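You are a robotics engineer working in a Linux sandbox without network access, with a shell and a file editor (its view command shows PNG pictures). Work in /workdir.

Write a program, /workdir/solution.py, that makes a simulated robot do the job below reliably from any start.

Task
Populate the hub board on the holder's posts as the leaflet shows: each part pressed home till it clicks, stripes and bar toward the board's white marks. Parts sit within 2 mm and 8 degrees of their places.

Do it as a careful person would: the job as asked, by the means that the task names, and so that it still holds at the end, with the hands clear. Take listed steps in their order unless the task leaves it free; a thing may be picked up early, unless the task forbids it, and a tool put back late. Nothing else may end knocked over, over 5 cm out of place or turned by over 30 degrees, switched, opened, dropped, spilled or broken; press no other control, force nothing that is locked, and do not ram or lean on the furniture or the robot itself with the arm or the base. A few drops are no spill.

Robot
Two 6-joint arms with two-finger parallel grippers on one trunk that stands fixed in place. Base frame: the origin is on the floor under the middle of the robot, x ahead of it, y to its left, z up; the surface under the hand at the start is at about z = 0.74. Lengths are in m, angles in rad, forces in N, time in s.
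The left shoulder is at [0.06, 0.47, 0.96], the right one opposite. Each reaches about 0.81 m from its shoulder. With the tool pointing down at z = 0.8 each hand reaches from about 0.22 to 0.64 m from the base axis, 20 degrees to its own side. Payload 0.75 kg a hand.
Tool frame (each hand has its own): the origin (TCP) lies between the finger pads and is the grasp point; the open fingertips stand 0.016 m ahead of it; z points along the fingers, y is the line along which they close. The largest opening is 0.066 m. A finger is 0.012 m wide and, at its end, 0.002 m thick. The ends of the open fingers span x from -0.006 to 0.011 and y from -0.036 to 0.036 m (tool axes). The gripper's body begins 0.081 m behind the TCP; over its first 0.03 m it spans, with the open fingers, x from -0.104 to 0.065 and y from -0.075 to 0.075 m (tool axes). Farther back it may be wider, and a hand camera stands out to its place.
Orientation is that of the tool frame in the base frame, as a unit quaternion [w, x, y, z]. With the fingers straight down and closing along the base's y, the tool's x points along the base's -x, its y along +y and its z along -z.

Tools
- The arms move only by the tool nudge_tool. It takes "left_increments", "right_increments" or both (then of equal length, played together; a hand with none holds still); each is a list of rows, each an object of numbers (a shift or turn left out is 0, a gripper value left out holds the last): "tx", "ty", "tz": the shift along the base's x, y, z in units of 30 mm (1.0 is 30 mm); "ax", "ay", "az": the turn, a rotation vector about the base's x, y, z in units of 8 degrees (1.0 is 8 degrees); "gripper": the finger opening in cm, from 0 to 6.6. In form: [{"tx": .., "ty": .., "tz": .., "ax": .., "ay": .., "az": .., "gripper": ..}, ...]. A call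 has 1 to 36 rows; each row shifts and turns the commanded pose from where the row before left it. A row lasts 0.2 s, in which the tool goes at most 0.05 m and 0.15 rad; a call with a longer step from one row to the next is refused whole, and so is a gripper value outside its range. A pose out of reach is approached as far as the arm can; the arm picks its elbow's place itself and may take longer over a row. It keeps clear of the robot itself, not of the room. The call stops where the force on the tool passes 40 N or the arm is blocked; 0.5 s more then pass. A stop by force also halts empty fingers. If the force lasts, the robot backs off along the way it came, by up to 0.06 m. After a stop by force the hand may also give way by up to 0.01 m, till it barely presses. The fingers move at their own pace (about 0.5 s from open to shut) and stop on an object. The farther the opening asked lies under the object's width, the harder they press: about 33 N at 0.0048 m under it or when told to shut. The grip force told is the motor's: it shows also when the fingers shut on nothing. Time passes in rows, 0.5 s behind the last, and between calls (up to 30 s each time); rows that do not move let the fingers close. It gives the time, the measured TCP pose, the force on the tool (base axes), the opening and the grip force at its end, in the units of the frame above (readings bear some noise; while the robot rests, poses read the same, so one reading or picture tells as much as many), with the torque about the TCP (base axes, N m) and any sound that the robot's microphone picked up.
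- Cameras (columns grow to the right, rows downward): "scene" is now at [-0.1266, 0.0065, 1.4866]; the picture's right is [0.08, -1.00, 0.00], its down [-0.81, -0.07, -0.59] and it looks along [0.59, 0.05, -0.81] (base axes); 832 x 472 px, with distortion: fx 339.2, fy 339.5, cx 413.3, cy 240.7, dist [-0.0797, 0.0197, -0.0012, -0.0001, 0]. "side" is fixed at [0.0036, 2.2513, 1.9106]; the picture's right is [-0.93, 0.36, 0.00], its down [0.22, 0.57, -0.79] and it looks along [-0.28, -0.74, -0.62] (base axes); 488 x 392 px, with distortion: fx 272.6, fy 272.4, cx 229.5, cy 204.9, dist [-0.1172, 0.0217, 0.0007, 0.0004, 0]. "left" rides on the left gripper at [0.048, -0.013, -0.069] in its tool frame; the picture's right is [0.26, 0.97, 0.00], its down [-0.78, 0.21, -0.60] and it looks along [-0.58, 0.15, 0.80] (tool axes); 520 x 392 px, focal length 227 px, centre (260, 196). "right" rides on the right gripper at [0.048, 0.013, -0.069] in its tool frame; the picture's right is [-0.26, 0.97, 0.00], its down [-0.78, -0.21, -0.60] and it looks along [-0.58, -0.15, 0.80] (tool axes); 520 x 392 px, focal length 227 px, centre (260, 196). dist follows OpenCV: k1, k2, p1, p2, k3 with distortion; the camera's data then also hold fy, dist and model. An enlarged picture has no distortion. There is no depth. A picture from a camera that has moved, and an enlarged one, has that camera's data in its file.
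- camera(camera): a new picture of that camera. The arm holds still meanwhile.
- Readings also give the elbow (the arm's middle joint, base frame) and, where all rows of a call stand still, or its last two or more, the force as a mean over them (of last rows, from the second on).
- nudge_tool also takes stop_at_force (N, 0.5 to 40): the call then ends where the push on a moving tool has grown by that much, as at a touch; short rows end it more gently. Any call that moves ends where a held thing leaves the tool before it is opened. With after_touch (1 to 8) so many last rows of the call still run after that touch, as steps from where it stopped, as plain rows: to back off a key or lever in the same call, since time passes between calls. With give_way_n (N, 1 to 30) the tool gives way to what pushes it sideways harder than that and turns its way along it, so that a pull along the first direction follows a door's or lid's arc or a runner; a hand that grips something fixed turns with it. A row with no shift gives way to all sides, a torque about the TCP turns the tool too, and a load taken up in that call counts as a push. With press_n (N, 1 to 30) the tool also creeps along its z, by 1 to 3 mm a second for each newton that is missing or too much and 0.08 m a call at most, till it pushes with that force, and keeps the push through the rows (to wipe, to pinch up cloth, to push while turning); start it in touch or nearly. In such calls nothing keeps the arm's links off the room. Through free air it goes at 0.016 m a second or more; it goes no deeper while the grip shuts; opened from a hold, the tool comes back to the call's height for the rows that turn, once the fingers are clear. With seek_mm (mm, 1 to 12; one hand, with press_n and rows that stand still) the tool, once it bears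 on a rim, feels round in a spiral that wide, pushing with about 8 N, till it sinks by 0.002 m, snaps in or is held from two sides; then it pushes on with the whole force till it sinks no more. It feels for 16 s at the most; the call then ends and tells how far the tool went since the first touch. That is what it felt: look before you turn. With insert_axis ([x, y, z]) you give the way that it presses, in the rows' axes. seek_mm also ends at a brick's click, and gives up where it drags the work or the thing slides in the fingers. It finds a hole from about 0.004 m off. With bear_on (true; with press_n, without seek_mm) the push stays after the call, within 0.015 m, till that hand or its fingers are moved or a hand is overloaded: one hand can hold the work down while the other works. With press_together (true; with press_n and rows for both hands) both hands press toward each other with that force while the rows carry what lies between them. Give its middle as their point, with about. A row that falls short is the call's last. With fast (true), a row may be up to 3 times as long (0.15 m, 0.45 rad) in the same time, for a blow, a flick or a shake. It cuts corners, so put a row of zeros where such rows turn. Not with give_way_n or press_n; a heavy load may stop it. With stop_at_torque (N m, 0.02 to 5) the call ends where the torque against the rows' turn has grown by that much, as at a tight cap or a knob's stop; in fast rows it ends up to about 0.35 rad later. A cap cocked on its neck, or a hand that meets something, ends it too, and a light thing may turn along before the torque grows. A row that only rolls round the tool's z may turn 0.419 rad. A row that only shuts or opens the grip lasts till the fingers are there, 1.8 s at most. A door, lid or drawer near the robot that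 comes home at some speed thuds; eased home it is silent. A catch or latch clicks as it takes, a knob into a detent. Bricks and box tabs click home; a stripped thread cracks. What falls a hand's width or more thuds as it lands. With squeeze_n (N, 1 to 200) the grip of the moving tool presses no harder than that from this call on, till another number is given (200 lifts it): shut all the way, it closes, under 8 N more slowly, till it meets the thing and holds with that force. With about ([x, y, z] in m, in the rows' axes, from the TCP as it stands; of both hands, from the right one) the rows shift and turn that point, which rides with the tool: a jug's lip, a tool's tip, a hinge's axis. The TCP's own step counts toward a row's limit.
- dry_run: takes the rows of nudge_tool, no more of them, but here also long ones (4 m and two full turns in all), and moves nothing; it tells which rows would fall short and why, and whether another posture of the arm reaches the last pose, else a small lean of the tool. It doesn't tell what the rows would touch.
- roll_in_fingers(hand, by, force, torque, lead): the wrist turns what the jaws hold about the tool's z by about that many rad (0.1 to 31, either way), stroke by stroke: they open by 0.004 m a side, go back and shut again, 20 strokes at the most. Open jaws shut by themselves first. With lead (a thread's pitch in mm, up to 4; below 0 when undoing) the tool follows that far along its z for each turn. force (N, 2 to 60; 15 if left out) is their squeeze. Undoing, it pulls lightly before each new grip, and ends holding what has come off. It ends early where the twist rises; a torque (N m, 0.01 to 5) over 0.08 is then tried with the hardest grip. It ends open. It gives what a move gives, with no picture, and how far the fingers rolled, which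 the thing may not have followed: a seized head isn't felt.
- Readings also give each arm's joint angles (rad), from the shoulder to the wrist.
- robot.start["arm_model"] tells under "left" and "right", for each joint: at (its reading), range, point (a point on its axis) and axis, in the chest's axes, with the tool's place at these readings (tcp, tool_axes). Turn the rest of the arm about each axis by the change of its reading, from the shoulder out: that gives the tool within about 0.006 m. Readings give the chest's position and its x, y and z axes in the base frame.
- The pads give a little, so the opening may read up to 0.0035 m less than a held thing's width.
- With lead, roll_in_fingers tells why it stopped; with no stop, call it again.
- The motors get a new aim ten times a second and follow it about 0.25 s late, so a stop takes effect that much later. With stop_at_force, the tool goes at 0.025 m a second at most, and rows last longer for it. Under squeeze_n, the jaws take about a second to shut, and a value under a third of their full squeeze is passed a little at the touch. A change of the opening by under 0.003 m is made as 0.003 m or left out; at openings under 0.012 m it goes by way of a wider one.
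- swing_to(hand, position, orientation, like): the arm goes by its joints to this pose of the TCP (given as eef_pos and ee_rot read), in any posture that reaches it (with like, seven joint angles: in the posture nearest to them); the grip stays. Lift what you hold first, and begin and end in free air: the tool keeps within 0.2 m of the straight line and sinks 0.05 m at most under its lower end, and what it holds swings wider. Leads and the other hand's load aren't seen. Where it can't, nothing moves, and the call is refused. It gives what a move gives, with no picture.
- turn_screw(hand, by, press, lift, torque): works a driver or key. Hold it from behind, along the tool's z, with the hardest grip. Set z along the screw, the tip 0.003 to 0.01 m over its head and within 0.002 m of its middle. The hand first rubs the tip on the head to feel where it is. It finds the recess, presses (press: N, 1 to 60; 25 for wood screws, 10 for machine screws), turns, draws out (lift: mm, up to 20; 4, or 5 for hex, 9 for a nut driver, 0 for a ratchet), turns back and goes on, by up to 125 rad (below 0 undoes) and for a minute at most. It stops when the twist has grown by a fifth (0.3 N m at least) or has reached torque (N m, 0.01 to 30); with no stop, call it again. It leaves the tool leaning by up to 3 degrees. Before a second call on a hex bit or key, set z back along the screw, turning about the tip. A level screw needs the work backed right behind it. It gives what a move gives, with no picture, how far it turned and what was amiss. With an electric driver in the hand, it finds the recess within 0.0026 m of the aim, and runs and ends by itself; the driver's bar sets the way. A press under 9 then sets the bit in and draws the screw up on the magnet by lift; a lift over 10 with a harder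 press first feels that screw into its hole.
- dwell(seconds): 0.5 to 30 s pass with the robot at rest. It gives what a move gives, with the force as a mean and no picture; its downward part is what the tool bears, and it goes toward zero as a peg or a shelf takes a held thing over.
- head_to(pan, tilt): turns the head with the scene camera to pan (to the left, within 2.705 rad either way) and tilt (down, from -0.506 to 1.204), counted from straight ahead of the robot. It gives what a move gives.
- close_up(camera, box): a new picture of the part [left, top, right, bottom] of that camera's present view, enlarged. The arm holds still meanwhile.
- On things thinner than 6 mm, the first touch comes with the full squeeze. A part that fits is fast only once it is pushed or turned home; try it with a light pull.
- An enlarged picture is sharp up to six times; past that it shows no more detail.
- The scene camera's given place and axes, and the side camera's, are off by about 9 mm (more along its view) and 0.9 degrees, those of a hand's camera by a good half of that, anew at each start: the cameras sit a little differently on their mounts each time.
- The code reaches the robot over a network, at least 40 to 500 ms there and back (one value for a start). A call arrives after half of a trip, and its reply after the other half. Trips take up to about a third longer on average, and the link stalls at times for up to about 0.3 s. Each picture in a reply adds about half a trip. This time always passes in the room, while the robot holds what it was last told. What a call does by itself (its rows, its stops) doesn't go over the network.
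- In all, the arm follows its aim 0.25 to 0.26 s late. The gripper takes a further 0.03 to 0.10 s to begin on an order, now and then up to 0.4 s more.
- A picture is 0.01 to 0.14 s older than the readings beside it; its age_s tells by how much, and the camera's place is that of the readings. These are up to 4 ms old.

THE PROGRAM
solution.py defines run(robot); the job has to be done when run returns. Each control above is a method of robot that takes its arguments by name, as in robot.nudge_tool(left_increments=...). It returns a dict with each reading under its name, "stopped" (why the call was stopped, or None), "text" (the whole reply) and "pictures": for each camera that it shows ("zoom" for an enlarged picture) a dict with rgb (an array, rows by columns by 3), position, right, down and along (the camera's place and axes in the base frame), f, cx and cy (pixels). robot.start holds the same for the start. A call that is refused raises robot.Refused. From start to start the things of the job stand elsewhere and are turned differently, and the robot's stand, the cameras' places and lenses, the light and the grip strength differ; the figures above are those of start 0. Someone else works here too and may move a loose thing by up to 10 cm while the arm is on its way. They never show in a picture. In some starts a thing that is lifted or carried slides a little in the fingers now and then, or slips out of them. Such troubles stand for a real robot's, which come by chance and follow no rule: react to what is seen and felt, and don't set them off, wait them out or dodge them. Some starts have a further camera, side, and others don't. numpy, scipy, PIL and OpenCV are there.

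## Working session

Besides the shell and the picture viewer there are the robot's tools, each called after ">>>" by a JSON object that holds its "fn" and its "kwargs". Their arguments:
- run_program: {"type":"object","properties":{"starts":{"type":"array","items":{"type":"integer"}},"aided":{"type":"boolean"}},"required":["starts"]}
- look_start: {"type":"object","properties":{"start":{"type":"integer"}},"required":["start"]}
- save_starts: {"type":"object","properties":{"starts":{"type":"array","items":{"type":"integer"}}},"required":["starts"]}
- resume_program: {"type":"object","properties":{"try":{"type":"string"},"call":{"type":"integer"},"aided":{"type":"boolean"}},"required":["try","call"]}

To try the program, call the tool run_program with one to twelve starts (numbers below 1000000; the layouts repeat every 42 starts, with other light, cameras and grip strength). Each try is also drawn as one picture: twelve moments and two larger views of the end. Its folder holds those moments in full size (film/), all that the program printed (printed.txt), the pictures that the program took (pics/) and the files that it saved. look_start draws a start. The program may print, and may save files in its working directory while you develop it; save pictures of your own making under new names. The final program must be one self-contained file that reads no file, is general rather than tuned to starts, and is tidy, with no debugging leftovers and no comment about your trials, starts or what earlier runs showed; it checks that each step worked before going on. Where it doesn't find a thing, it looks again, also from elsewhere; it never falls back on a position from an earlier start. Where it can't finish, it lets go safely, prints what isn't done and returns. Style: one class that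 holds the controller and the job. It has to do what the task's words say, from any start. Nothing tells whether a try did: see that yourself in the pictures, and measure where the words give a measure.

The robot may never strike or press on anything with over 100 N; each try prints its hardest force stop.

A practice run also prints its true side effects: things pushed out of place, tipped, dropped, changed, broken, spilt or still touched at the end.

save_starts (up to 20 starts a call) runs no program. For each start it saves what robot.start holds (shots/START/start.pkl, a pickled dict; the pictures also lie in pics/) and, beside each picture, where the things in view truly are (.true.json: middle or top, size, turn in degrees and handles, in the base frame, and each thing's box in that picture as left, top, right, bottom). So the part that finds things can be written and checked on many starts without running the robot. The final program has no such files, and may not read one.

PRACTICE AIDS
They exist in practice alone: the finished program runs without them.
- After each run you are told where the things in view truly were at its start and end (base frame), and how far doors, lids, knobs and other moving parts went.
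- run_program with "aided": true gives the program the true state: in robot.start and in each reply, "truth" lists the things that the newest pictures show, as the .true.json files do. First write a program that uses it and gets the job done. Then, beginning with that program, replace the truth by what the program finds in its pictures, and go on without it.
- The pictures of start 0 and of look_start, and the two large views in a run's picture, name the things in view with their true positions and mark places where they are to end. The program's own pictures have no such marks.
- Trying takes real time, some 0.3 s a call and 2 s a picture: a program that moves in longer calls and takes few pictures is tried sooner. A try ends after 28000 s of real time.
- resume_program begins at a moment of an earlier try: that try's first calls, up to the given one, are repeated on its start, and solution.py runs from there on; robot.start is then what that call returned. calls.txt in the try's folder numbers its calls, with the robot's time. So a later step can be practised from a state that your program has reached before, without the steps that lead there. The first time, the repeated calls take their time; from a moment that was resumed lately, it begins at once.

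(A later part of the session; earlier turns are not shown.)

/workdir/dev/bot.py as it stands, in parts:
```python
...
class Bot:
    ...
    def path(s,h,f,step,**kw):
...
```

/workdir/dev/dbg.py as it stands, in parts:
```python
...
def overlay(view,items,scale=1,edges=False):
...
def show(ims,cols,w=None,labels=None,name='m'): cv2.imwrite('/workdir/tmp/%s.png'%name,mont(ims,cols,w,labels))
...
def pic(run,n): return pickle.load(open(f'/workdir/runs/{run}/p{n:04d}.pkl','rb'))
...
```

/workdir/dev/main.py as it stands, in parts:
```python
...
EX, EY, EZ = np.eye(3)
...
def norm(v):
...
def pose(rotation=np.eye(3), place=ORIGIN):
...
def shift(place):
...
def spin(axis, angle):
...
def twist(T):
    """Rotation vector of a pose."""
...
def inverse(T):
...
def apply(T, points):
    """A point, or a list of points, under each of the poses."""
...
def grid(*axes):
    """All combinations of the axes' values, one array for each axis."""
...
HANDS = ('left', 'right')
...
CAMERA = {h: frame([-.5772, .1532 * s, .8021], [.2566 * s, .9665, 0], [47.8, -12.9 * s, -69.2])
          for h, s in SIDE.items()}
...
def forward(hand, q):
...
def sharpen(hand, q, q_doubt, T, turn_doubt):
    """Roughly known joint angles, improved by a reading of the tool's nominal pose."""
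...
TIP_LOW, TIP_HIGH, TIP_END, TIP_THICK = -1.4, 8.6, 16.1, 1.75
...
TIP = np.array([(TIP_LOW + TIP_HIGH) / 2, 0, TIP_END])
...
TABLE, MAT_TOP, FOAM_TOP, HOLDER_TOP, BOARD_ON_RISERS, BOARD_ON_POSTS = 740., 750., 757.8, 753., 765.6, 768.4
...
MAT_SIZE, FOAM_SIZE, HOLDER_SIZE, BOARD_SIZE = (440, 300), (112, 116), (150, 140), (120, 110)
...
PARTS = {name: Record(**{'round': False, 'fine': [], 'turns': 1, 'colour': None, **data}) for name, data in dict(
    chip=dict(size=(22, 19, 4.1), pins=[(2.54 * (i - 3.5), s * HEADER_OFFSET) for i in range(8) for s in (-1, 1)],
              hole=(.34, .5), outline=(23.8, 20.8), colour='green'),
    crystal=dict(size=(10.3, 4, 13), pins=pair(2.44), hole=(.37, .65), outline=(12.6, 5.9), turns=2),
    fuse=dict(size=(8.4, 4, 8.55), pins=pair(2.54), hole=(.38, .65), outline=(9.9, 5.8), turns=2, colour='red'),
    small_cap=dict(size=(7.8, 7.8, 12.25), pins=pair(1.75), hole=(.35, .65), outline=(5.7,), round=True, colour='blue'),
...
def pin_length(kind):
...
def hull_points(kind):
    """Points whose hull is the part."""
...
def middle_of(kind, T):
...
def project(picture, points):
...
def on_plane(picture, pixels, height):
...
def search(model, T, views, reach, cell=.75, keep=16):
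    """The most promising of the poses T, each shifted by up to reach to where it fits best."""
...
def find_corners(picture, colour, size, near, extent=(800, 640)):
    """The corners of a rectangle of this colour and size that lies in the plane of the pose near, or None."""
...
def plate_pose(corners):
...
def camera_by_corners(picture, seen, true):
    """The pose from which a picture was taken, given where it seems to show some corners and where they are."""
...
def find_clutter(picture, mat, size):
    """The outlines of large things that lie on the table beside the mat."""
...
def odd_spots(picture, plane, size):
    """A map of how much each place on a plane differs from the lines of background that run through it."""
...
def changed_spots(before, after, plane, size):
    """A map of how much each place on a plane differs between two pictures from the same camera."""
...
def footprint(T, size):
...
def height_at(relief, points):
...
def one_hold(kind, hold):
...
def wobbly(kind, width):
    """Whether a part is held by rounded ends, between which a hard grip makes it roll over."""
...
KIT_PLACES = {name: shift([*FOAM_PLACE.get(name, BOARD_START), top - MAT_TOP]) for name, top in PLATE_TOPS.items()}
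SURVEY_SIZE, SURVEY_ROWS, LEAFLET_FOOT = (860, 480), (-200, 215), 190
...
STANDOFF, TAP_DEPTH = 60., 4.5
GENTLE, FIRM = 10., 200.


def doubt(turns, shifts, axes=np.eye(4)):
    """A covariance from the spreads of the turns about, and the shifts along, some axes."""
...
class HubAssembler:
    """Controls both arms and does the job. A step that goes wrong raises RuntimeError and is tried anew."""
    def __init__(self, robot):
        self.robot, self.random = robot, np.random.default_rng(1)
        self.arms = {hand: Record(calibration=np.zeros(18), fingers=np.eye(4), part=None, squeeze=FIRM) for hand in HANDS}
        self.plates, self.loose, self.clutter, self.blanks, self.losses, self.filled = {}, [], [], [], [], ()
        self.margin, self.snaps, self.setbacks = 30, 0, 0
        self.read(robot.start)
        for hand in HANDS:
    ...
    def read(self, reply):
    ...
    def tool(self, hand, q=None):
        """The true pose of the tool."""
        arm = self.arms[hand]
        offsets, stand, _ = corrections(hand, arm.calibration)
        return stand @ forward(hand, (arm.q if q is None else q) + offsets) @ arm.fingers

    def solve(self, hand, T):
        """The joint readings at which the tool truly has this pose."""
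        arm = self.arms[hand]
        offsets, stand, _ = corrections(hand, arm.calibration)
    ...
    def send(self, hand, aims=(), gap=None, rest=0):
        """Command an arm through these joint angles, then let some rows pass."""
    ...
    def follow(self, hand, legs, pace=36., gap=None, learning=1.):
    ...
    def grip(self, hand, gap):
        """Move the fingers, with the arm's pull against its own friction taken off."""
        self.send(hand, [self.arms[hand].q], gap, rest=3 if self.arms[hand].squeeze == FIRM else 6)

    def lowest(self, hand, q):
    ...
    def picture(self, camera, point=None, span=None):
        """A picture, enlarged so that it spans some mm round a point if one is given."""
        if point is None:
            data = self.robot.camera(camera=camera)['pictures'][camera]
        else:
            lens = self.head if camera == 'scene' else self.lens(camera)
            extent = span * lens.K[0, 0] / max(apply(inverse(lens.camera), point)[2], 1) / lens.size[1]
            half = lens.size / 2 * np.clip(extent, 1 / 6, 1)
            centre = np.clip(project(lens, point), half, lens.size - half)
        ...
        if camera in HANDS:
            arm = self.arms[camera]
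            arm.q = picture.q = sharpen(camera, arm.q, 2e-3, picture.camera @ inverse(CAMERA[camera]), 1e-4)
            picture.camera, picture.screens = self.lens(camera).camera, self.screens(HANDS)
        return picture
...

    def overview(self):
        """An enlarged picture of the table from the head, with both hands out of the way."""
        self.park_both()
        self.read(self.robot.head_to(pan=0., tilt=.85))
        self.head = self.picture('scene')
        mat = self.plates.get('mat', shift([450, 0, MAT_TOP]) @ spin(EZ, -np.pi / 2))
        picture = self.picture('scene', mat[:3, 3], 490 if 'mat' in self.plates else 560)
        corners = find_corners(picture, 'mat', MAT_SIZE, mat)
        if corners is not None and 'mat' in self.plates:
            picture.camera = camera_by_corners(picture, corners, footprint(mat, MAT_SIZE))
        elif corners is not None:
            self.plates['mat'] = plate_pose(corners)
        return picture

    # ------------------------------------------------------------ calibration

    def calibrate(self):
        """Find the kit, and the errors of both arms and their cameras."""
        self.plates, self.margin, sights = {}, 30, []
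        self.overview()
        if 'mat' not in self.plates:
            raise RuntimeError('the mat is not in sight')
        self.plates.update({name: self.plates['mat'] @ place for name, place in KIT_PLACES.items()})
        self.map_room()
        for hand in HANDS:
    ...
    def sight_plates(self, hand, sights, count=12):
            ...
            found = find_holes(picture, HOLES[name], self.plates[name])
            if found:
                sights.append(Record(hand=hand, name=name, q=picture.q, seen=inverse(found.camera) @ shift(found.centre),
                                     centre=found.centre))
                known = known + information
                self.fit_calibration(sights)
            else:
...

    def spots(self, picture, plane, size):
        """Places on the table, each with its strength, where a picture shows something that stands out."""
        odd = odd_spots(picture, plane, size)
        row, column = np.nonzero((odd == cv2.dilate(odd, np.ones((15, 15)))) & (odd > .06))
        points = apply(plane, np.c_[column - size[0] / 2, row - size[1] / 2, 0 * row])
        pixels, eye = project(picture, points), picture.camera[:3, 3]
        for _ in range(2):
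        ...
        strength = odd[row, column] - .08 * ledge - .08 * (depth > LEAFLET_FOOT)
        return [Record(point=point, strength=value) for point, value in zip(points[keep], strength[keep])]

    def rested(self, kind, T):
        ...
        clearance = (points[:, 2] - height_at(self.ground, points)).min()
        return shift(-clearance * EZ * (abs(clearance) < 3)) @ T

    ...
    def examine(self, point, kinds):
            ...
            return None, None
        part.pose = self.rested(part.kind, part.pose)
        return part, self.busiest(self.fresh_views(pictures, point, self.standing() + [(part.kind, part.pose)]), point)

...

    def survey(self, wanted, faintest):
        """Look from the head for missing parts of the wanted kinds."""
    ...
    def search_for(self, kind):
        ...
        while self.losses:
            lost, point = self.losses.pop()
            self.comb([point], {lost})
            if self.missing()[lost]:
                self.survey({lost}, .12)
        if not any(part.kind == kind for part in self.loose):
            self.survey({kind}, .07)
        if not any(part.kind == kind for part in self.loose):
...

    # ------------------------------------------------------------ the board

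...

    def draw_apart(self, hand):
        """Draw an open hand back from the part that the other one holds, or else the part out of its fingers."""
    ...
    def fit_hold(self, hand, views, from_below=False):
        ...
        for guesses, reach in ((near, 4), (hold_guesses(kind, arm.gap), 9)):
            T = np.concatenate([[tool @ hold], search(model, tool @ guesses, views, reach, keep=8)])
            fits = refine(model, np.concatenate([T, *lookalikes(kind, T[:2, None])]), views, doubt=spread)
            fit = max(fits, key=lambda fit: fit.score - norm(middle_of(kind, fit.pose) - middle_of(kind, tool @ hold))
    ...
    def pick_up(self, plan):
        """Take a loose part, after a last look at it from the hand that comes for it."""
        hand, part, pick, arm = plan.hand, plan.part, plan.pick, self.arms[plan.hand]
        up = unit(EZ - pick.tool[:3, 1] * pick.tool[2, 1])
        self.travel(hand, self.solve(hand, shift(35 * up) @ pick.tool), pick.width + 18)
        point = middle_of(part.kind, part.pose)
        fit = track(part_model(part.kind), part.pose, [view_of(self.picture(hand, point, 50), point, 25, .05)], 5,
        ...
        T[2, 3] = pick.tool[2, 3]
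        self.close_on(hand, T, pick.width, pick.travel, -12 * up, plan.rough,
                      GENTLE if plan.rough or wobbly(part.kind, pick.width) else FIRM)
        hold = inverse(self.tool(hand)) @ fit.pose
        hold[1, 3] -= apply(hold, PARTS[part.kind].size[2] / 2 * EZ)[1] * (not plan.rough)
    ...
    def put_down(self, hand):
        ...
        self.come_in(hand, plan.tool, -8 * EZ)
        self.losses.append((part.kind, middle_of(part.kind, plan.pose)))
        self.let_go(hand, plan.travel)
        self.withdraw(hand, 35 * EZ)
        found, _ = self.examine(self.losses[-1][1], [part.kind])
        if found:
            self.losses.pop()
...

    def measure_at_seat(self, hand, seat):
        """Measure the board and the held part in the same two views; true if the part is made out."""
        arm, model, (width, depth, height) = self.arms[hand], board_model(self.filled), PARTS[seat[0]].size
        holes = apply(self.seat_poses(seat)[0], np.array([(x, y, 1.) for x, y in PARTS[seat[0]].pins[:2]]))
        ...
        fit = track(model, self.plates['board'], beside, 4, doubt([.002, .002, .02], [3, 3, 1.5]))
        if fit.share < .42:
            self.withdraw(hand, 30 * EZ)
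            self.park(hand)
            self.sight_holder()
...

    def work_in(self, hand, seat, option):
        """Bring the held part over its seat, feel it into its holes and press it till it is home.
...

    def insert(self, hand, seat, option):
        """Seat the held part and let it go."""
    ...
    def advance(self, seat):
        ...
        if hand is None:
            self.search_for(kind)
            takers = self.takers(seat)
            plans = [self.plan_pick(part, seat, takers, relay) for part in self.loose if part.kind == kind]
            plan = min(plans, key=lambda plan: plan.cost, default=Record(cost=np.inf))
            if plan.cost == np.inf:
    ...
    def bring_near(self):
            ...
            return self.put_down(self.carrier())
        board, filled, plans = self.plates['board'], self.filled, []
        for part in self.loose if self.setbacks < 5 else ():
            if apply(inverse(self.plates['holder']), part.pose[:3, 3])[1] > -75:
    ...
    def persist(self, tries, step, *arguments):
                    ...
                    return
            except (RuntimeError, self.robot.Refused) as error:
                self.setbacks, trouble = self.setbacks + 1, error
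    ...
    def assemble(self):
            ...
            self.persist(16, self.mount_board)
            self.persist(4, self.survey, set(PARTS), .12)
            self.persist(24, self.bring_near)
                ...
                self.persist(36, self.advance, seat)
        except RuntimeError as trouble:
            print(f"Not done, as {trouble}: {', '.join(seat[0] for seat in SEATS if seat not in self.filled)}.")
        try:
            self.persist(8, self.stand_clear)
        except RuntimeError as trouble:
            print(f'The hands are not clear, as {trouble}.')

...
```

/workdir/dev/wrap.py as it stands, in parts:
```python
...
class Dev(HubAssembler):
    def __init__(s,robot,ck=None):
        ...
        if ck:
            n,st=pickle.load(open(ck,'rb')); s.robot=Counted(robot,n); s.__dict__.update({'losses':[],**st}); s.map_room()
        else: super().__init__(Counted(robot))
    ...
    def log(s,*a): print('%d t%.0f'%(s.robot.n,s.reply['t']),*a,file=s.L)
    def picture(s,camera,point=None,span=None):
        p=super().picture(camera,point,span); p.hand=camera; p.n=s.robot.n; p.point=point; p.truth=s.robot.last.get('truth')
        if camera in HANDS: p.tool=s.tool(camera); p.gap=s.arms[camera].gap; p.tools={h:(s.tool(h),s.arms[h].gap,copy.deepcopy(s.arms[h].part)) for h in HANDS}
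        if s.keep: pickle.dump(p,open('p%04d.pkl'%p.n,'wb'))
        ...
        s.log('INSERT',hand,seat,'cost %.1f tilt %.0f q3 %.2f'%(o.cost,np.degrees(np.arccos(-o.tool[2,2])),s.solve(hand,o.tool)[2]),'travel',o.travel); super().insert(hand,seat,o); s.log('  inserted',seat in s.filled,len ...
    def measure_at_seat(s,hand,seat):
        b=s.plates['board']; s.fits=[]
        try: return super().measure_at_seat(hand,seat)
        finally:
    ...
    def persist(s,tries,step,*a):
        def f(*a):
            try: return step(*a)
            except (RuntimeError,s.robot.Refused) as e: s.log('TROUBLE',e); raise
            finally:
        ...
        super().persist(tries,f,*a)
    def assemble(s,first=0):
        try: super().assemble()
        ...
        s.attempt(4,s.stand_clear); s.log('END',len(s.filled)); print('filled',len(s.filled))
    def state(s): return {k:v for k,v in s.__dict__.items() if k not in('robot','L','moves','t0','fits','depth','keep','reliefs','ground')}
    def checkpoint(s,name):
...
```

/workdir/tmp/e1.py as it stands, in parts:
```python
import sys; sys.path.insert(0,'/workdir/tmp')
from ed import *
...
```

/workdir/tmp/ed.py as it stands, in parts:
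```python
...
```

```bash
cd /workdir && cat > tmp/e2.py <<'E'
import sys; sys.path.insert(0,'/workdir/tmp')
from ed import *
sub('e',"GENTLE, FIRM = 10., 200.\n","LIGHT, GENTLE, FIRM = 5., 10., 200.\nTIME_ALLOWED = 12000.\n")
sub('e','''        self.arms = {hand: Record(calibration=np.zeros(18), fingers=np.eye(4), part=None, squeeze=FIRM) for hand in HANDS}
''','''        self.arms = {hand: Record(calibration=np.zeros(18), fingers=np.eye(4), skews=[], part=None, squeeze=FIRM)
                     for hand in HANDS}
''')
sub('e','''        self.margin, self.snaps, self.setbacks = 30, 0, 0
''','''        self.margin, self.snaps, self.setbacks, self.combings = 30, 0, 0, 0
        self.head_camera, self.last_survey, self.deadline = None, None, robot.start['t'] + TIME_ALLOWED
''')
sub('e','''        self.send(hand, [self.arms[hand].q], gap, rest=3 if self.arms[hand].squeeze == FIRM else 6)
''','''        arm = self.arms[hand]
        rest = 3 if arm.squeeze == FIRM else 6
        try:
            self.send(hand, [arm.q], gap, rest)
        except RuntimeError:        # a part that passes from one hand to the other stops the call
            self.send(hand, [arm.q], gap, rest)
''')
sub('e','''        """A picture, enlarged so that it spans some mm round a point if one is given."""
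''','''        """A picture, enlarged so that it spans some mm round a point if one is given.

        A hand camera's place, less its steady skew against the readings, sharpens the arm's joint angles.
        """
        if self.reply['t'] > self.deadline:
            raise TimeoutError('the time is up')
''')
sub('e','''            arm = self.arms[camera]
            arm.q = picture.q = sharpen(camera, arm.q, 2e-3, picture.camera @ inverse(CAMERA[camera]), 1e-4)
''','''            arm, seen = self.arms[camera], picture.camera @ inverse(CAMERA[camera])
            arm.skews.append(seen[:3, 3] - forward(camera, arm.q)[:3, 3])
            arm.q = picture.q = sharpen(camera, arm.q, 2e-3, shift(-np.median(arm.skews, 0)) @ seen, 1e-4)
''')
between('e','    def overview(self):','    # ------------------------------------------------------------ calibration','''    def overview(self):
        """An enlarged picture of the table from the head, with both hands out of the way.

        The mat's corners tell at first where the head's camera is, and from then on whether the kit has been shifted.
        """
        self.park_both()
        picture, mat = self.picture('scene', self.focus, 490), self.plates['mat']
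        picture.camera = picture.camera if self.head_camera is None else self.head_camera
        seen, expected = find_corners(picture, 'mat', MAT_SIZE, mat), footprint(mat, MAT_SIZE)
        if self.head_camera is None:
            if seen is None:
                raise RuntimeError('the mat is not in sight')
            self.head_camera = picture.camera = camera_by_corners(picture, seen, expected)
        elif seen is not None and norm(seen - expected).max() > 3.5:
            self.plates = {name: plate_pose(seen) @ inverse(mat) @ T for name, T in self.plates.items()}
        return picture

''')
sub('e','''        self.overview()
        if 'mat' not in self.plates:
            raise RuntimeError('the mat is not in sight')
        self.plates.update({name: self.plates['mat'] @ place for name, place in KIT_PLACES.items()})
''','''        self.park_both()
        self.read(self.robot.head_to(pan=0., tilt=.85))
        self.head, table = self.picture('scene'), shift([450, 0, MAT_TOP]) @ spin(EZ, -np.pi / 2)
        corners = find_corners(self.picture('scene', table[:3, 3], 560), 'mat', MAT_SIZE, table)
        if corners is None:
            raise RuntimeError('the mat is not in sight')
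        self.focus, self.plates['mat'] = corners.mean(0), plate_pose(corners)
        self.plates.update({name: self.plates['mat'] @ place for name, place in KIT_PLACES.items()})
''')
# finding
sub('f','''    def spots(self, picture, plane, size):
        """Places on the table, each with its strength, where a picture shows something that stands out."""
        odd = odd_spots(picture, plane, size)
        row, column = np.nonzero((odd == cv2.dilate(odd, np.ones((15, 15)))) & (odd > .06))
        points = apply(plane, np.c_[column - size[0] / 2, row - size[1] / 2, 0 * row])
''','''    def spots(self, picture, plane, odd, faintest):
        """Places on the table, each with its strength, where a picture's map on a plane has its peaks."""
        row, column = np.nonzero((odd == cv2.dilate(odd, np.ones((15, 15)))) & (odd > faintest))
        points = apply(plane, np.c_[column - odd.shape[1] / 2, row - odd.shape[0] / 2, 0 * row])
''')
sub('f','''        return [Record(point=point, strength=value) for point, value in zip(points[keep], strength[keep])]
''','''        return [Record(point=points[i], strength=strength[i]) for i in np.flatnonzero(keep & (strength > faintest))]
''')
sub('f',"return shift(-clearance * EZ * (abs(clearance) < 3)) @ T","return shift(-clearance * EZ * (-1.8 < clearance < 3)) @ T")
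sub('f','''        part.pose = self.rested(part.kind, part.pose)
''','''        part.pose, part.just_laid = self.rested(part.kind, part.pose), False
''')
between('f','    def survey(self','    # ------------------------------------------------------------ the board','''    def survey(self, wanted=(), faintest=.12):
        """Look from the head: first at what has changed since the last time, then for missing parts of the wanted kinds."""
        picture, plane = self.overview(), self.plates['mat'] @ shift(4 * EZ)
        change = changed_spots(self.last_survey or picture, picture, plane, SURVEY_SIZE)
        self.last_survey, self.clutter = picture, find_clutter(picture, self.plates['mat'], (1100, 440))
        loose, self.loose = self.loose, []
        for part in loose:
            point = middle_of(part.kind, part.pose)
            u, v, _ = apply(inverse(plane), on_plane(picture, project(picture, [point]), plane[2, 3])[0])
            if part.just_laid or map_coordinates(change, [[v + SURVEY_SIZE[1] / 2], [u + SURVEY_SIZE[0] / 2]], order=1) < .09:
                self.loose.append(part)
            else:
                self.losses.append((part.kind, point))
            part.just_laid = False
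        self.map_room()
        if self.missing():
            odd = odd_spots(picture, plane, SURVEY_SIZE)
            self.examine_spots(self.spots(picture, plane, np.minimum(odd, 2 * change - .08), .06), set(PARTS))
            self.examine_spots(self.spots(picture, plane, odd, faintest), wanted)
        while self.losses:
            kind, point = self.losses.pop()
            self.comb([point], {kind})
        return True

    def comb(self, points, wanted):
        """Look with the hands round some points of the table for missing parts of the wanted kinds."""
        for point in points:
            if self.missing().keys() & wanted:
                place = pose(self.plates['mat'][:3, :3], np.r_[point[:2], height_at(self.ground, point) + 4])
                picture = self.look(place[:3, 3], 170, distances=(210, 250), elevations=(1., 1.3))
                self.examine_spots(self.spots(picture, place, odd_spots(picture, place, (170, 170)), .12), wanted)

    def search_for(self, kind):
        """The loose parts of a kind; where none is known, the whole table is searched, ever more closely."""
        def known():
            return [part for part in self.loose if part.kind == kind]
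        self.survey()
        if not known():
            self.survey({kind}, .07)
        if not known():
            self.combings += 1
            if self.combings > 3:
                raise TimeoutError(f'a {kind} is nowhere to be found')
            v, u = grid((35, 165, -135, -50), np.arange(-330, 331, 110))
            self.comb(apply(self.plates['mat'], np.c_[u, v, 0 * u]), {kind})
        return known()

''')
sub('g','''            self.search_for(kind)
            takers = self.takers(seat)
            plans = [self.plan_pick(part, seat, takers, relay) for part in self.loose if part.kind == kind]
''','''            parts, takers = self.search_for(kind), self.takers(seat)
            plans = [self.plan_pick(part, seat, takers, relay) for part in parts]
''')
sub('g','''        board, filled, plans = self.plates['board'], self.filled, []
''','''        self.survey()
        board, filled, plans = self.plates['board'], self.filled, []
''')
sub('g','''        if found:
            self.losses.pop()
            self.loose.append(found)
''','''        if found:
            found.just_laid = True
            self.losses.pop()
            self.loose.append(found)
''')
# hold fit
sub('g','''            T = np.concatenate([[tool @ hold], search(model, tool @ guesses, views, reach, keep=8)])
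''','''            T = search(model, tool @ guesses, views, reach, keep=8)
            aside = apply(inverse(tool) @ T, PARTS[kind].size[2] / 2 * EZ)[:, 1]
            T = np.concatenate([[tool @ hold], shift(-np.outer(aside - np.clip(aside, -.7, .7), tool[:3, 1])) @ T])
''')
# pick
sub('g','''        self.close_on(hand, T, pick.width, pick.travel, -12 * up, plan.rough,
                      GENTLE if plan.rough or wobbly(part.kind, pick.width) else FIRM)
''','''        pins = apply(part.pose, hull_points(part.kind)[:2])
        in_holes = (pins[:, 2] < height_at(self.reliefs[0], pins) - 1.5).all()
        squeeze = GENTLE if plan.rough or wobbly(part.kind, pick.width) else FIRM
        self.close_on(hand, T, pick.width, pick.travel, -12 * up, plan.rough, LIGHT if in_holes else squeeze)
''')
sub('g','''        self.losses.pop()
        self.withdraw(hand, 38 * EZ)
''','''        self.losses.pop()
        self.withdraw(hand, 38 * EZ)
        if in_holes:
            arm.squeeze = squeeze
            self.grip(hand, 0)
''')
sub('g','''        """Take a loose part, after a last look at it from the hand that comes for it."""
''','''        """Take a loose part, after a last look at it from the hand that comes for it.

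        One that stands in holes is drawn out with a light grip, so that it does not jam.
        """
''')
sub('g','''    def measure_at_seat(self, hand, seat):
        """Measure the board and the held part in the same two views; true if the part is made out."""
''','''    def measure_at_seat(self, hand, seat, pulled_from=None):
        """Measure the board and the held part in the same two views; true if the part is made out.

        If the board has come up with a part that was pulled at, the part is put back and let go.
        """
''')
sub('g','''        if fit.share < .42:
            self.withdraw(hand, 30 * EZ)
''','''        if fit.share < .42 or abs(fit.pose[2, 3] - BOARD_ON_POSTS) > 3.5:
            if pulled_from is not None:
                self.follow(hand, [self.straight(hand, self.tool(hand), pulled_from)], 6., learning=0)
                self.abandon(hand, 4)
            self.withdraw(hand, 30 * EZ)
''')
sub('f','''    def draw_apart(self, hand):''','''    def abandon(self, hand, travel):
        """Let go of a part that is not home; it counts as lost until it is found again."""
        part = self.arms[hand].part
        self.losses.append((part.kind, middle_of(part.kind, self.tool(hand) @ part.hold)))
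        self.let_go(hand, travel)

    def draw_apart(self, hand):''')
sub('g','''        self.losses.append((part.kind, middle_of(part.kind, plan.pose)))
        self.let_go(hand, plan.travel)
        self.withdraw(hand, 35 * EZ)
        found, _ = self.examine(self.losses[-1][1], [part.kind])
''','''        self.abandon(hand, plan.travel)
        self.withdraw(hand, 35 * EZ)
        found, _ = self.examine(middle_of(part.kind, plan.pose), [part.kind])
''')
between('g','    def work_in(self','    def insert(self','''    def press_on_top(self, hand, seat, travel):
        """Let go of a part that stands in its holes, and press it home with the shut fingertips."""
        T, snaps = self.tool(hand), self.snaps
        edge = TIP + np.clip(-T[2, 0] / .1, -1, 1) * (TIP_HIGH - TIP_LOW) / 2 * EX
        top = apply(self.seat_poses(seat)[0], (hull_points(seat[0])[:, 2].max() + 1.5) * EZ)
        T = shift(top - apply(T, edge)) @ T
        self.abandon(hand, travel)
        self.withdraw(hand, (T[2, 3] + 10 - self.tool(hand)[2, 3]) * EZ)
        self.grip(hand, 0)
        for _ in range(3):
            self.settle(hand, shift(4 * EZ) @ T, -8 * EZ, .8, 8)
            self.come_in(hand, shift(-2 * EZ) @ T, -8 * EZ, 0)
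            self.press(hand, edge, 3.5)
            self.withdraw(hand, 8 * EZ)
            if self.snaps > snaps:
                return
        raise RuntimeError(f'a {seat[0]} does not snap')

    def work_in(self, hand, seat, option):
        """Bring the held part over its seat, feel it into its holes and press it till it is home.

        A part that stands in its holes but resists is gripped anew, so that it can straighten, and at last pressed on its top.
        """
        arm, kind, snaps, presses, pulled_from = self.arms[hand], seat[0], self.snaps, 0, None
        length = pin_length(kind)
        self.travel(hand, self.solve(hand, shift(28 * EZ) @ option.tool))
        self.come_in(hand, shift((length + 5) * EZ) @ option.tool, -7 * EZ)
        for attempt in range(12):
            made_out, pulled_from = self.measure_at_seat(hand, seat, pulled_from), None
            home = self.seat_poses(seat)[option.way_round]
            offset = inverse(home) @ self.tool(hand) @ arm.part.hold
            tips = apply(offset, -length * EZ)
            leeway = 2.2 if tips[2] < -2 and kind != 'chip' else 1.
            entered = (tips[2] < -1.2 and norm(tips[:2]) < leeway
                       and abs(twist(offset)[2]) < leeway * (.25 if PARTS[kind].round else .09))
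            if self.snaps > snaps or made_out and entered and presses == 2 and offset[2, 3] < .4:
                return
            if entered and presses == 2 and tips[2] < -2.2:
                return self.press_on_top(hand, seat, option.travel)
            if entered and presses < 2:
                if presses and tips[2] < -2:
                    self.grip(hand, arm.gap + 4)
                    self.grip(hand, 0)
                self.press(hand, arm.part.hold[:3, 3], offset[2, 3] + 1)
                presses += 1
            elif tips[2] < -1:
                presses, pulled_from = 0, self.tool(hand)
                self.withdraw(hand, (4 - tips[2]) * EZ)
            elif not made_out:
                raise RuntimeError(f'the held {kind} is not made out')
            elif option.way_round in self.rate_at_seat(hand, one_hold(kind, arm.part.hold), seat, -.3).way_round:
                presses, hover = 0, shift((length + 2.2) * EZ) @ home @ inverse(arm.part.hold)
                self.make_room(hand, self.solve(hand, hover), 8)
                self.settle(hand, hover, -8 * EZ, 1.1)
                self.feel_in(hand, home, .05 * attempt + .01)
            else:
                raise RuntimeError(f'the hold of a {kind} does not suit its seat')
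            if self.snaps > snaps:
                return
        arm.part.known = False
        raise RuntimeError(f'a {kind} does not go into its holes')

''')
sub('g',"except (RuntimeError, self.robot.Refused) as error:","except (RuntimeError, ValueError, self.robot.Refused) as error:")
sub('g','''        except RuntimeError as trouble:
            print(f"Not done''','''        except (RuntimeError, TimeoutError) as trouble:
            print(f"Not done''')
sub('g','''        try:
            self.persist(8, self.stand_clear)
''','''        self.deadline = np.inf
        try:
            self.persist(8, self.stand_clear)
''')
sub('g',"self.persist(4, self.survey, set(PARTS), .12)","self.persist(4, self.survey, set(PARTS))")
# wrapper
W='/workdir/dev/wrap.py'
sub(W,"def measure_at_seat(s,hand,seat):","def measure_at_seat(s,hand,seat,*a):")
sub(W,"return super().measure_at_seat(hand,seat)","return super().measure_at_seat(hand,seat,*a)")
sub(W,"except (RuntimeError,s.robot.Refused) as e: s.log('TROUBLE',e); raise","except (RuntimeError,ValueError,s.robot.Refused) as e:\n                s.log('TROUBLE',e)\n                if type(e) is not RuntimeError: s.log(traceback.format_exc())\n                raise")
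between(W,"    def assemble(s,first=0):","    def state(s)",'''    def survey(s,*a):
        n=len(s.loose); s.log('SURVEY',a and a[1:]); super().survey(*a); s.log('  surveyed',n,'->',len(s.loose),dict(s.missing())); return True
    def comb(s,points,wanted):
        if s.missing().keys()&wanted: s.log('COMB',len(points),np.round(points[0]),wanted)
        super().comb(points,wanted)
    def press_on_top(s,*a): s.log('TOP PRESS'); super().press_on_top(*a)
    def advance(s,seat):
        if getattr(s,'lastseat',None)!=seat: s.lastseat=seat; s.log('STAGE',seat,dict(s.missing()))
        return super().advance(seat)
    def calibrate(s): s.log('STAGE calibrate'); return super().calibrate()
    def explore(s,limit=7000,seats=None):
        import shutil; shutil.copy('/workdir/dev/main.py','main_used.txt'); s.deadline=limit
        try:
            if seats is None: s.assemble()
            else:
                for seat in s.open_seats()[:seats]: s.persist(36,s.advance,seat)
        except Exception: s.log(traceback.format_exc()); s.checkpoint('err'); print('CRASH')
        s.log('END',len(s.filled)); print('filled',len(s.filled))
''')
sub(W,"    def picture(s,camera,point=None,span=None):\n","    def picture(s,camera,point=None,span=None):\n        if time.time()-s.t0>11000: raise KeyboardInterrupt('real time')\n")
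sub(W,"'keep','reliefs','ground')","'keep','reliefs','ground','head','last_survey')")
sub(W,"s.__dict__.update({'losses':[],**st}); s.map_room()","s.__dict__.update({'last_survey':None,**st}); s.map_room(); s.head=HubAssembler.picture(s,'scene')")
E
python3 tmp/e2.py && ./build.sh && python3 -c "
import sys; sys.path.insert(0,'dev'); import wrap" && cat tmp/tr.sh tmp/L.sh; cat tmp/y3.py | head -40
```

```text
#!/bin/sh
# per-seat durations and troubles
for r in "$@"; do echo "== $r"; awk '/ STAGE /{t=substr($2,2); if(name!="") printf "%s:%d%s ", name, t-t0, s; t0=t; name=$4 $5 $6; gsub(/[^a-z_0-9,-]/,"",name); sub(/,[-0-9]*,$/,"",name); sub(/,[-0-9]*$/,"",name); name=substr(name,1,5) (($4~/^\(/)?$5:""); s=""} / PUT /{s=s "p"} / HANDOVER /{s=s "h"} / TROUBLE /{s=s "!"} /GIVE UP/{s=s "X"} / END /{t=substr($2,2); printf "%s:%d%s\n", name, t-t0, s}' runs/$r/log.txt; done
#!/bin/sh
awk -v a=$2 -v b=$3 '$1>=a && $1<=b' /workdir/runs/$1/log.txt | grep -v "CK real" | sed 's/\[ */[/g; s/  */ /g' | cut -c1-${4:-200}
import sys,re; sys.path.insert(0,'/workdir/dev')
from dbg import *
def cases(prefix,tag=' holdB'):
    for f in sorted(glob.glob('/workdir/runs/%s*/log.txt'%prefix)):
        R=f.split('/')[-2]
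        for l in open(f):
            if tag in l and 'views 2' in l:
                n=int(l.split()[0]); yield R,n,l
if __name__=='__main__':
  for R,n,l in cases(sys.argv[1]):
    own,w=pic(R,n),pic(R,n-1); hand=own.hand; tool,gap,part=own.tools[hand]
    point=middle_of(part.kind,tool@part.hold); w.screens=own.screens; v=view_of(w,point,25)
    r=[register(v,finger_model(gap),tool,k) for k in (3,6)]
    rot=re.search(r'rot \[(.*?)\]',l)[1]
    print(R[9:],n,part.kind,'share',l.split('share')[1][:5],'rot %.2f'%norm(np.array(rot.split(),float)),*['%s %.0f'%(o.round(1),f) for o,f in r])
```

```bash
cd /workdir && cat > tmp/z4.py <<'E'
import sys,re; sys.path.insert(0,'/workdir/dev'); sys.path.insert(0,'/workdir/tmp')
from dbg import *
from y3 import cases
ims=[];labs=[]
for R,n,l in list(cases('041'))+list(cases('042')):
    if ' jack ' not in l: continue
    own,w=pic(R,n),pic(R,n-1); hand=own.hand; tool,gap,part=own.tools[hand]
    j=HubAssembler.__new__(HubAssembler); j.arms={hand:Record(part=part,gap=gap)}; j.tool=lambda h:tool
    point=middle_of(part.kind,tool@part.hold); w.screens=own.screens
    offset,found=register(view_of(w,point,25),finger_model(gap),tool,3); w.camera=shift(-offset*(found>4))@w.camera
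    views=[view_of(own,point,25,.1),view_of(w,point,25,.5)]
    h0=part.hold.copy(); r=j.fit_hold(hand,views,True); T=tool@part.hold
    sc=[refine(part_model('jack'),(T@spin(EZ,k*np.pi/2))[None],views,doubt=doubt([.06,.2,.06],[1.5,.4,1.5],tool))[0] for k in range(4)]
    print(R,n,r,'rot',twist(inverse(h0)@part.hold),[(round(f.score),round(f.share,2)) for f in sc])
    ims.append(overlay(view_of(w,point,14,.5),[(part_model('jack'),T)])); labs.append(R[9:]+' %d'%n)
show(ims[:15],5,300,labs[:15])
E
python3 tmp/z4.py
```

```text
042_start45 1043 True rot [-0.04  0.04 -0.01] [(109, np.float64(0.69)), (76, np.float64(0.67)), (73, np.float64(0.6)), (82, np.float64(0.67))]
042_start49 1362 True rot [ 0.04 -0.29  0.  ] [(125, np.float64(0.75)), (90, np.float64(0.64)), (90, np.float64(0.66)), (97, np.float64(0.7))]
042_start49 1390 True rot [ 0.07 -0.31  0.01] [(113, np.float64(0.74)), (70, np.float64(0.6)), (79, np.float64(0.64)), (74, np.float64(0.66))]
042_start49 1414 True rot [ 0.06 -0.33  0.  ] [(126, np.float64(0.77)), (83, np.float64(0.65)), (94, np.float64(0.68)), (84, np.float64(0.7))]
042_start49 1439 True rot [ 0.05 -0.32  0.  ] [(120, np.float64(0.77)), (83, np.float64(0.65)), (91, np.float64(0.68)), (92, np.float64(0.7))]
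042_start49 1468 True rot [ 0.07 -0.32 -0.01] [(112, np.float64(0.7)), (68, np.float64(0.58)), (83, np.float64(0.59)), (72, np.float64(0.64))]
042_start49 1493 True rot [-0.01 -0.   -0.01] [(102, np.float64(0.76)), (83, np.float64(0.75)), (88, np.float64(0.67)), (79, np.float64(0.7))]
042_start51 2099 True rot [ 0.03 -0.04 -0.01] [(117, np.float64(0.75)), (86, np.float64(0.72)), (85, np.float64(0.64)), (81, np.float64(0.73))]
042_start63 2179 True rot [0.01 0.02 0.  ] [(107, np.float64(0.66)), (60, np.float64(0.51)), (77, np.float64(0.54)), (77, np.float64(0.64))]
042_start63 2219 True rot [-0.01 -0.01  1.57] [(138, np.float64(0.77)), (83, np.float64(0.61)), (98, np.float64(0.74)), (89, np.float64(0.72))]
042_start76 1532 True rot [-0.    0.01  0.01] [(130, np.float64(0.76)), (102, np.float64(0.62)), (99, np.float64(0.68)), (94, np.float64(0.71))]
```

View /workdir/tmp/m.png

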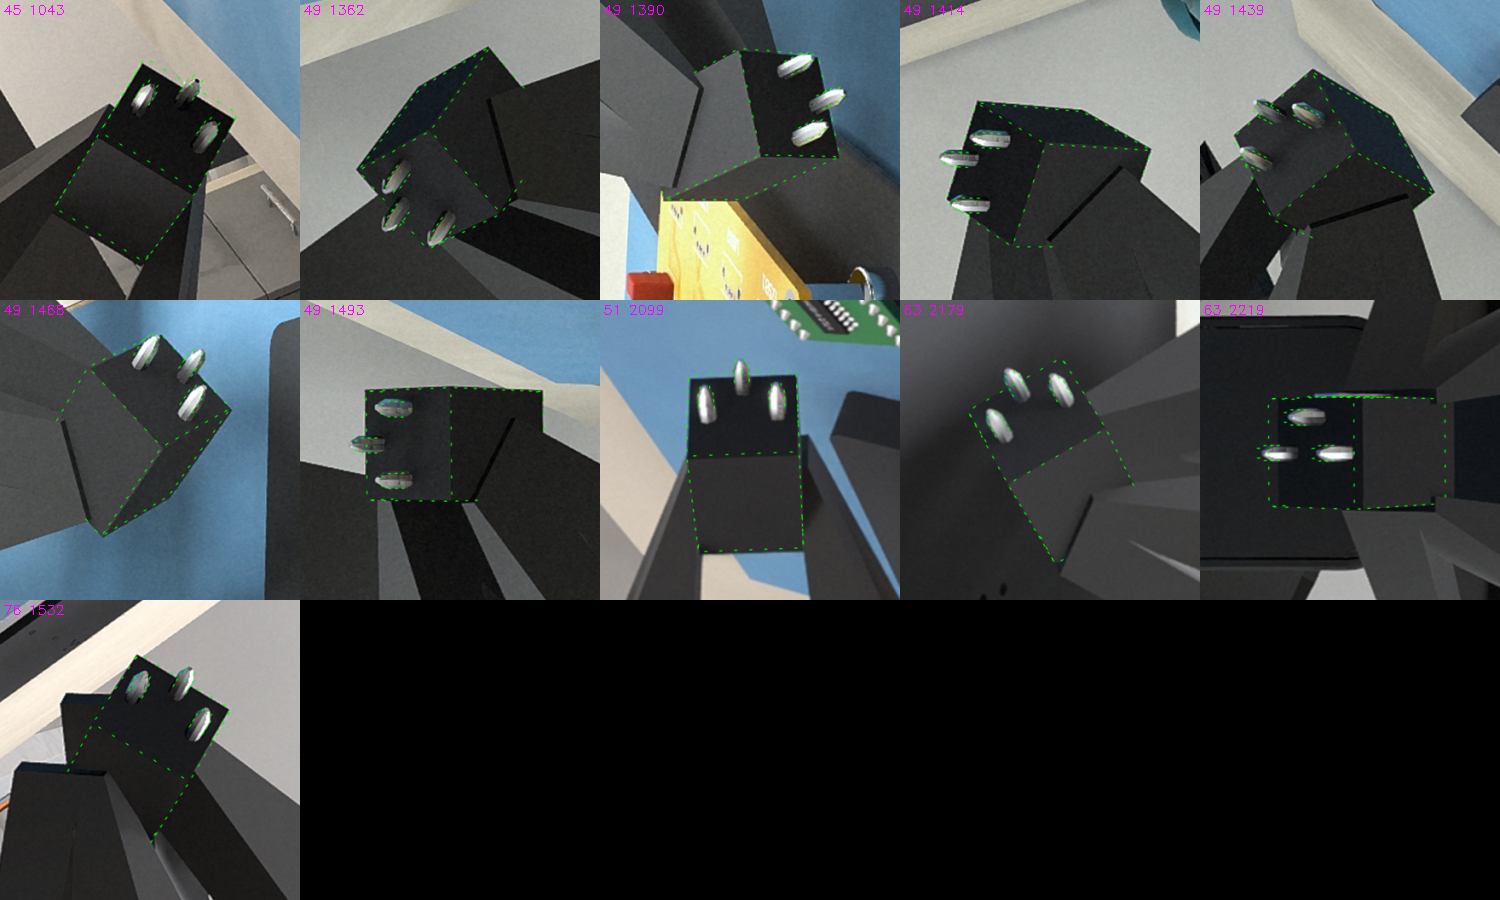

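```bash
cd /workdir && cat > solution.py <<'E'
import sys; sys.path.insert(0,'/workdir/dev')
from wrap import *
def run(robot): Dev(robot).explore()
E
cp solution.py dev/driver.py; df -h /workdir | tail -1
```

```text
/dev/vda        252G   22G   60G  27% /
```

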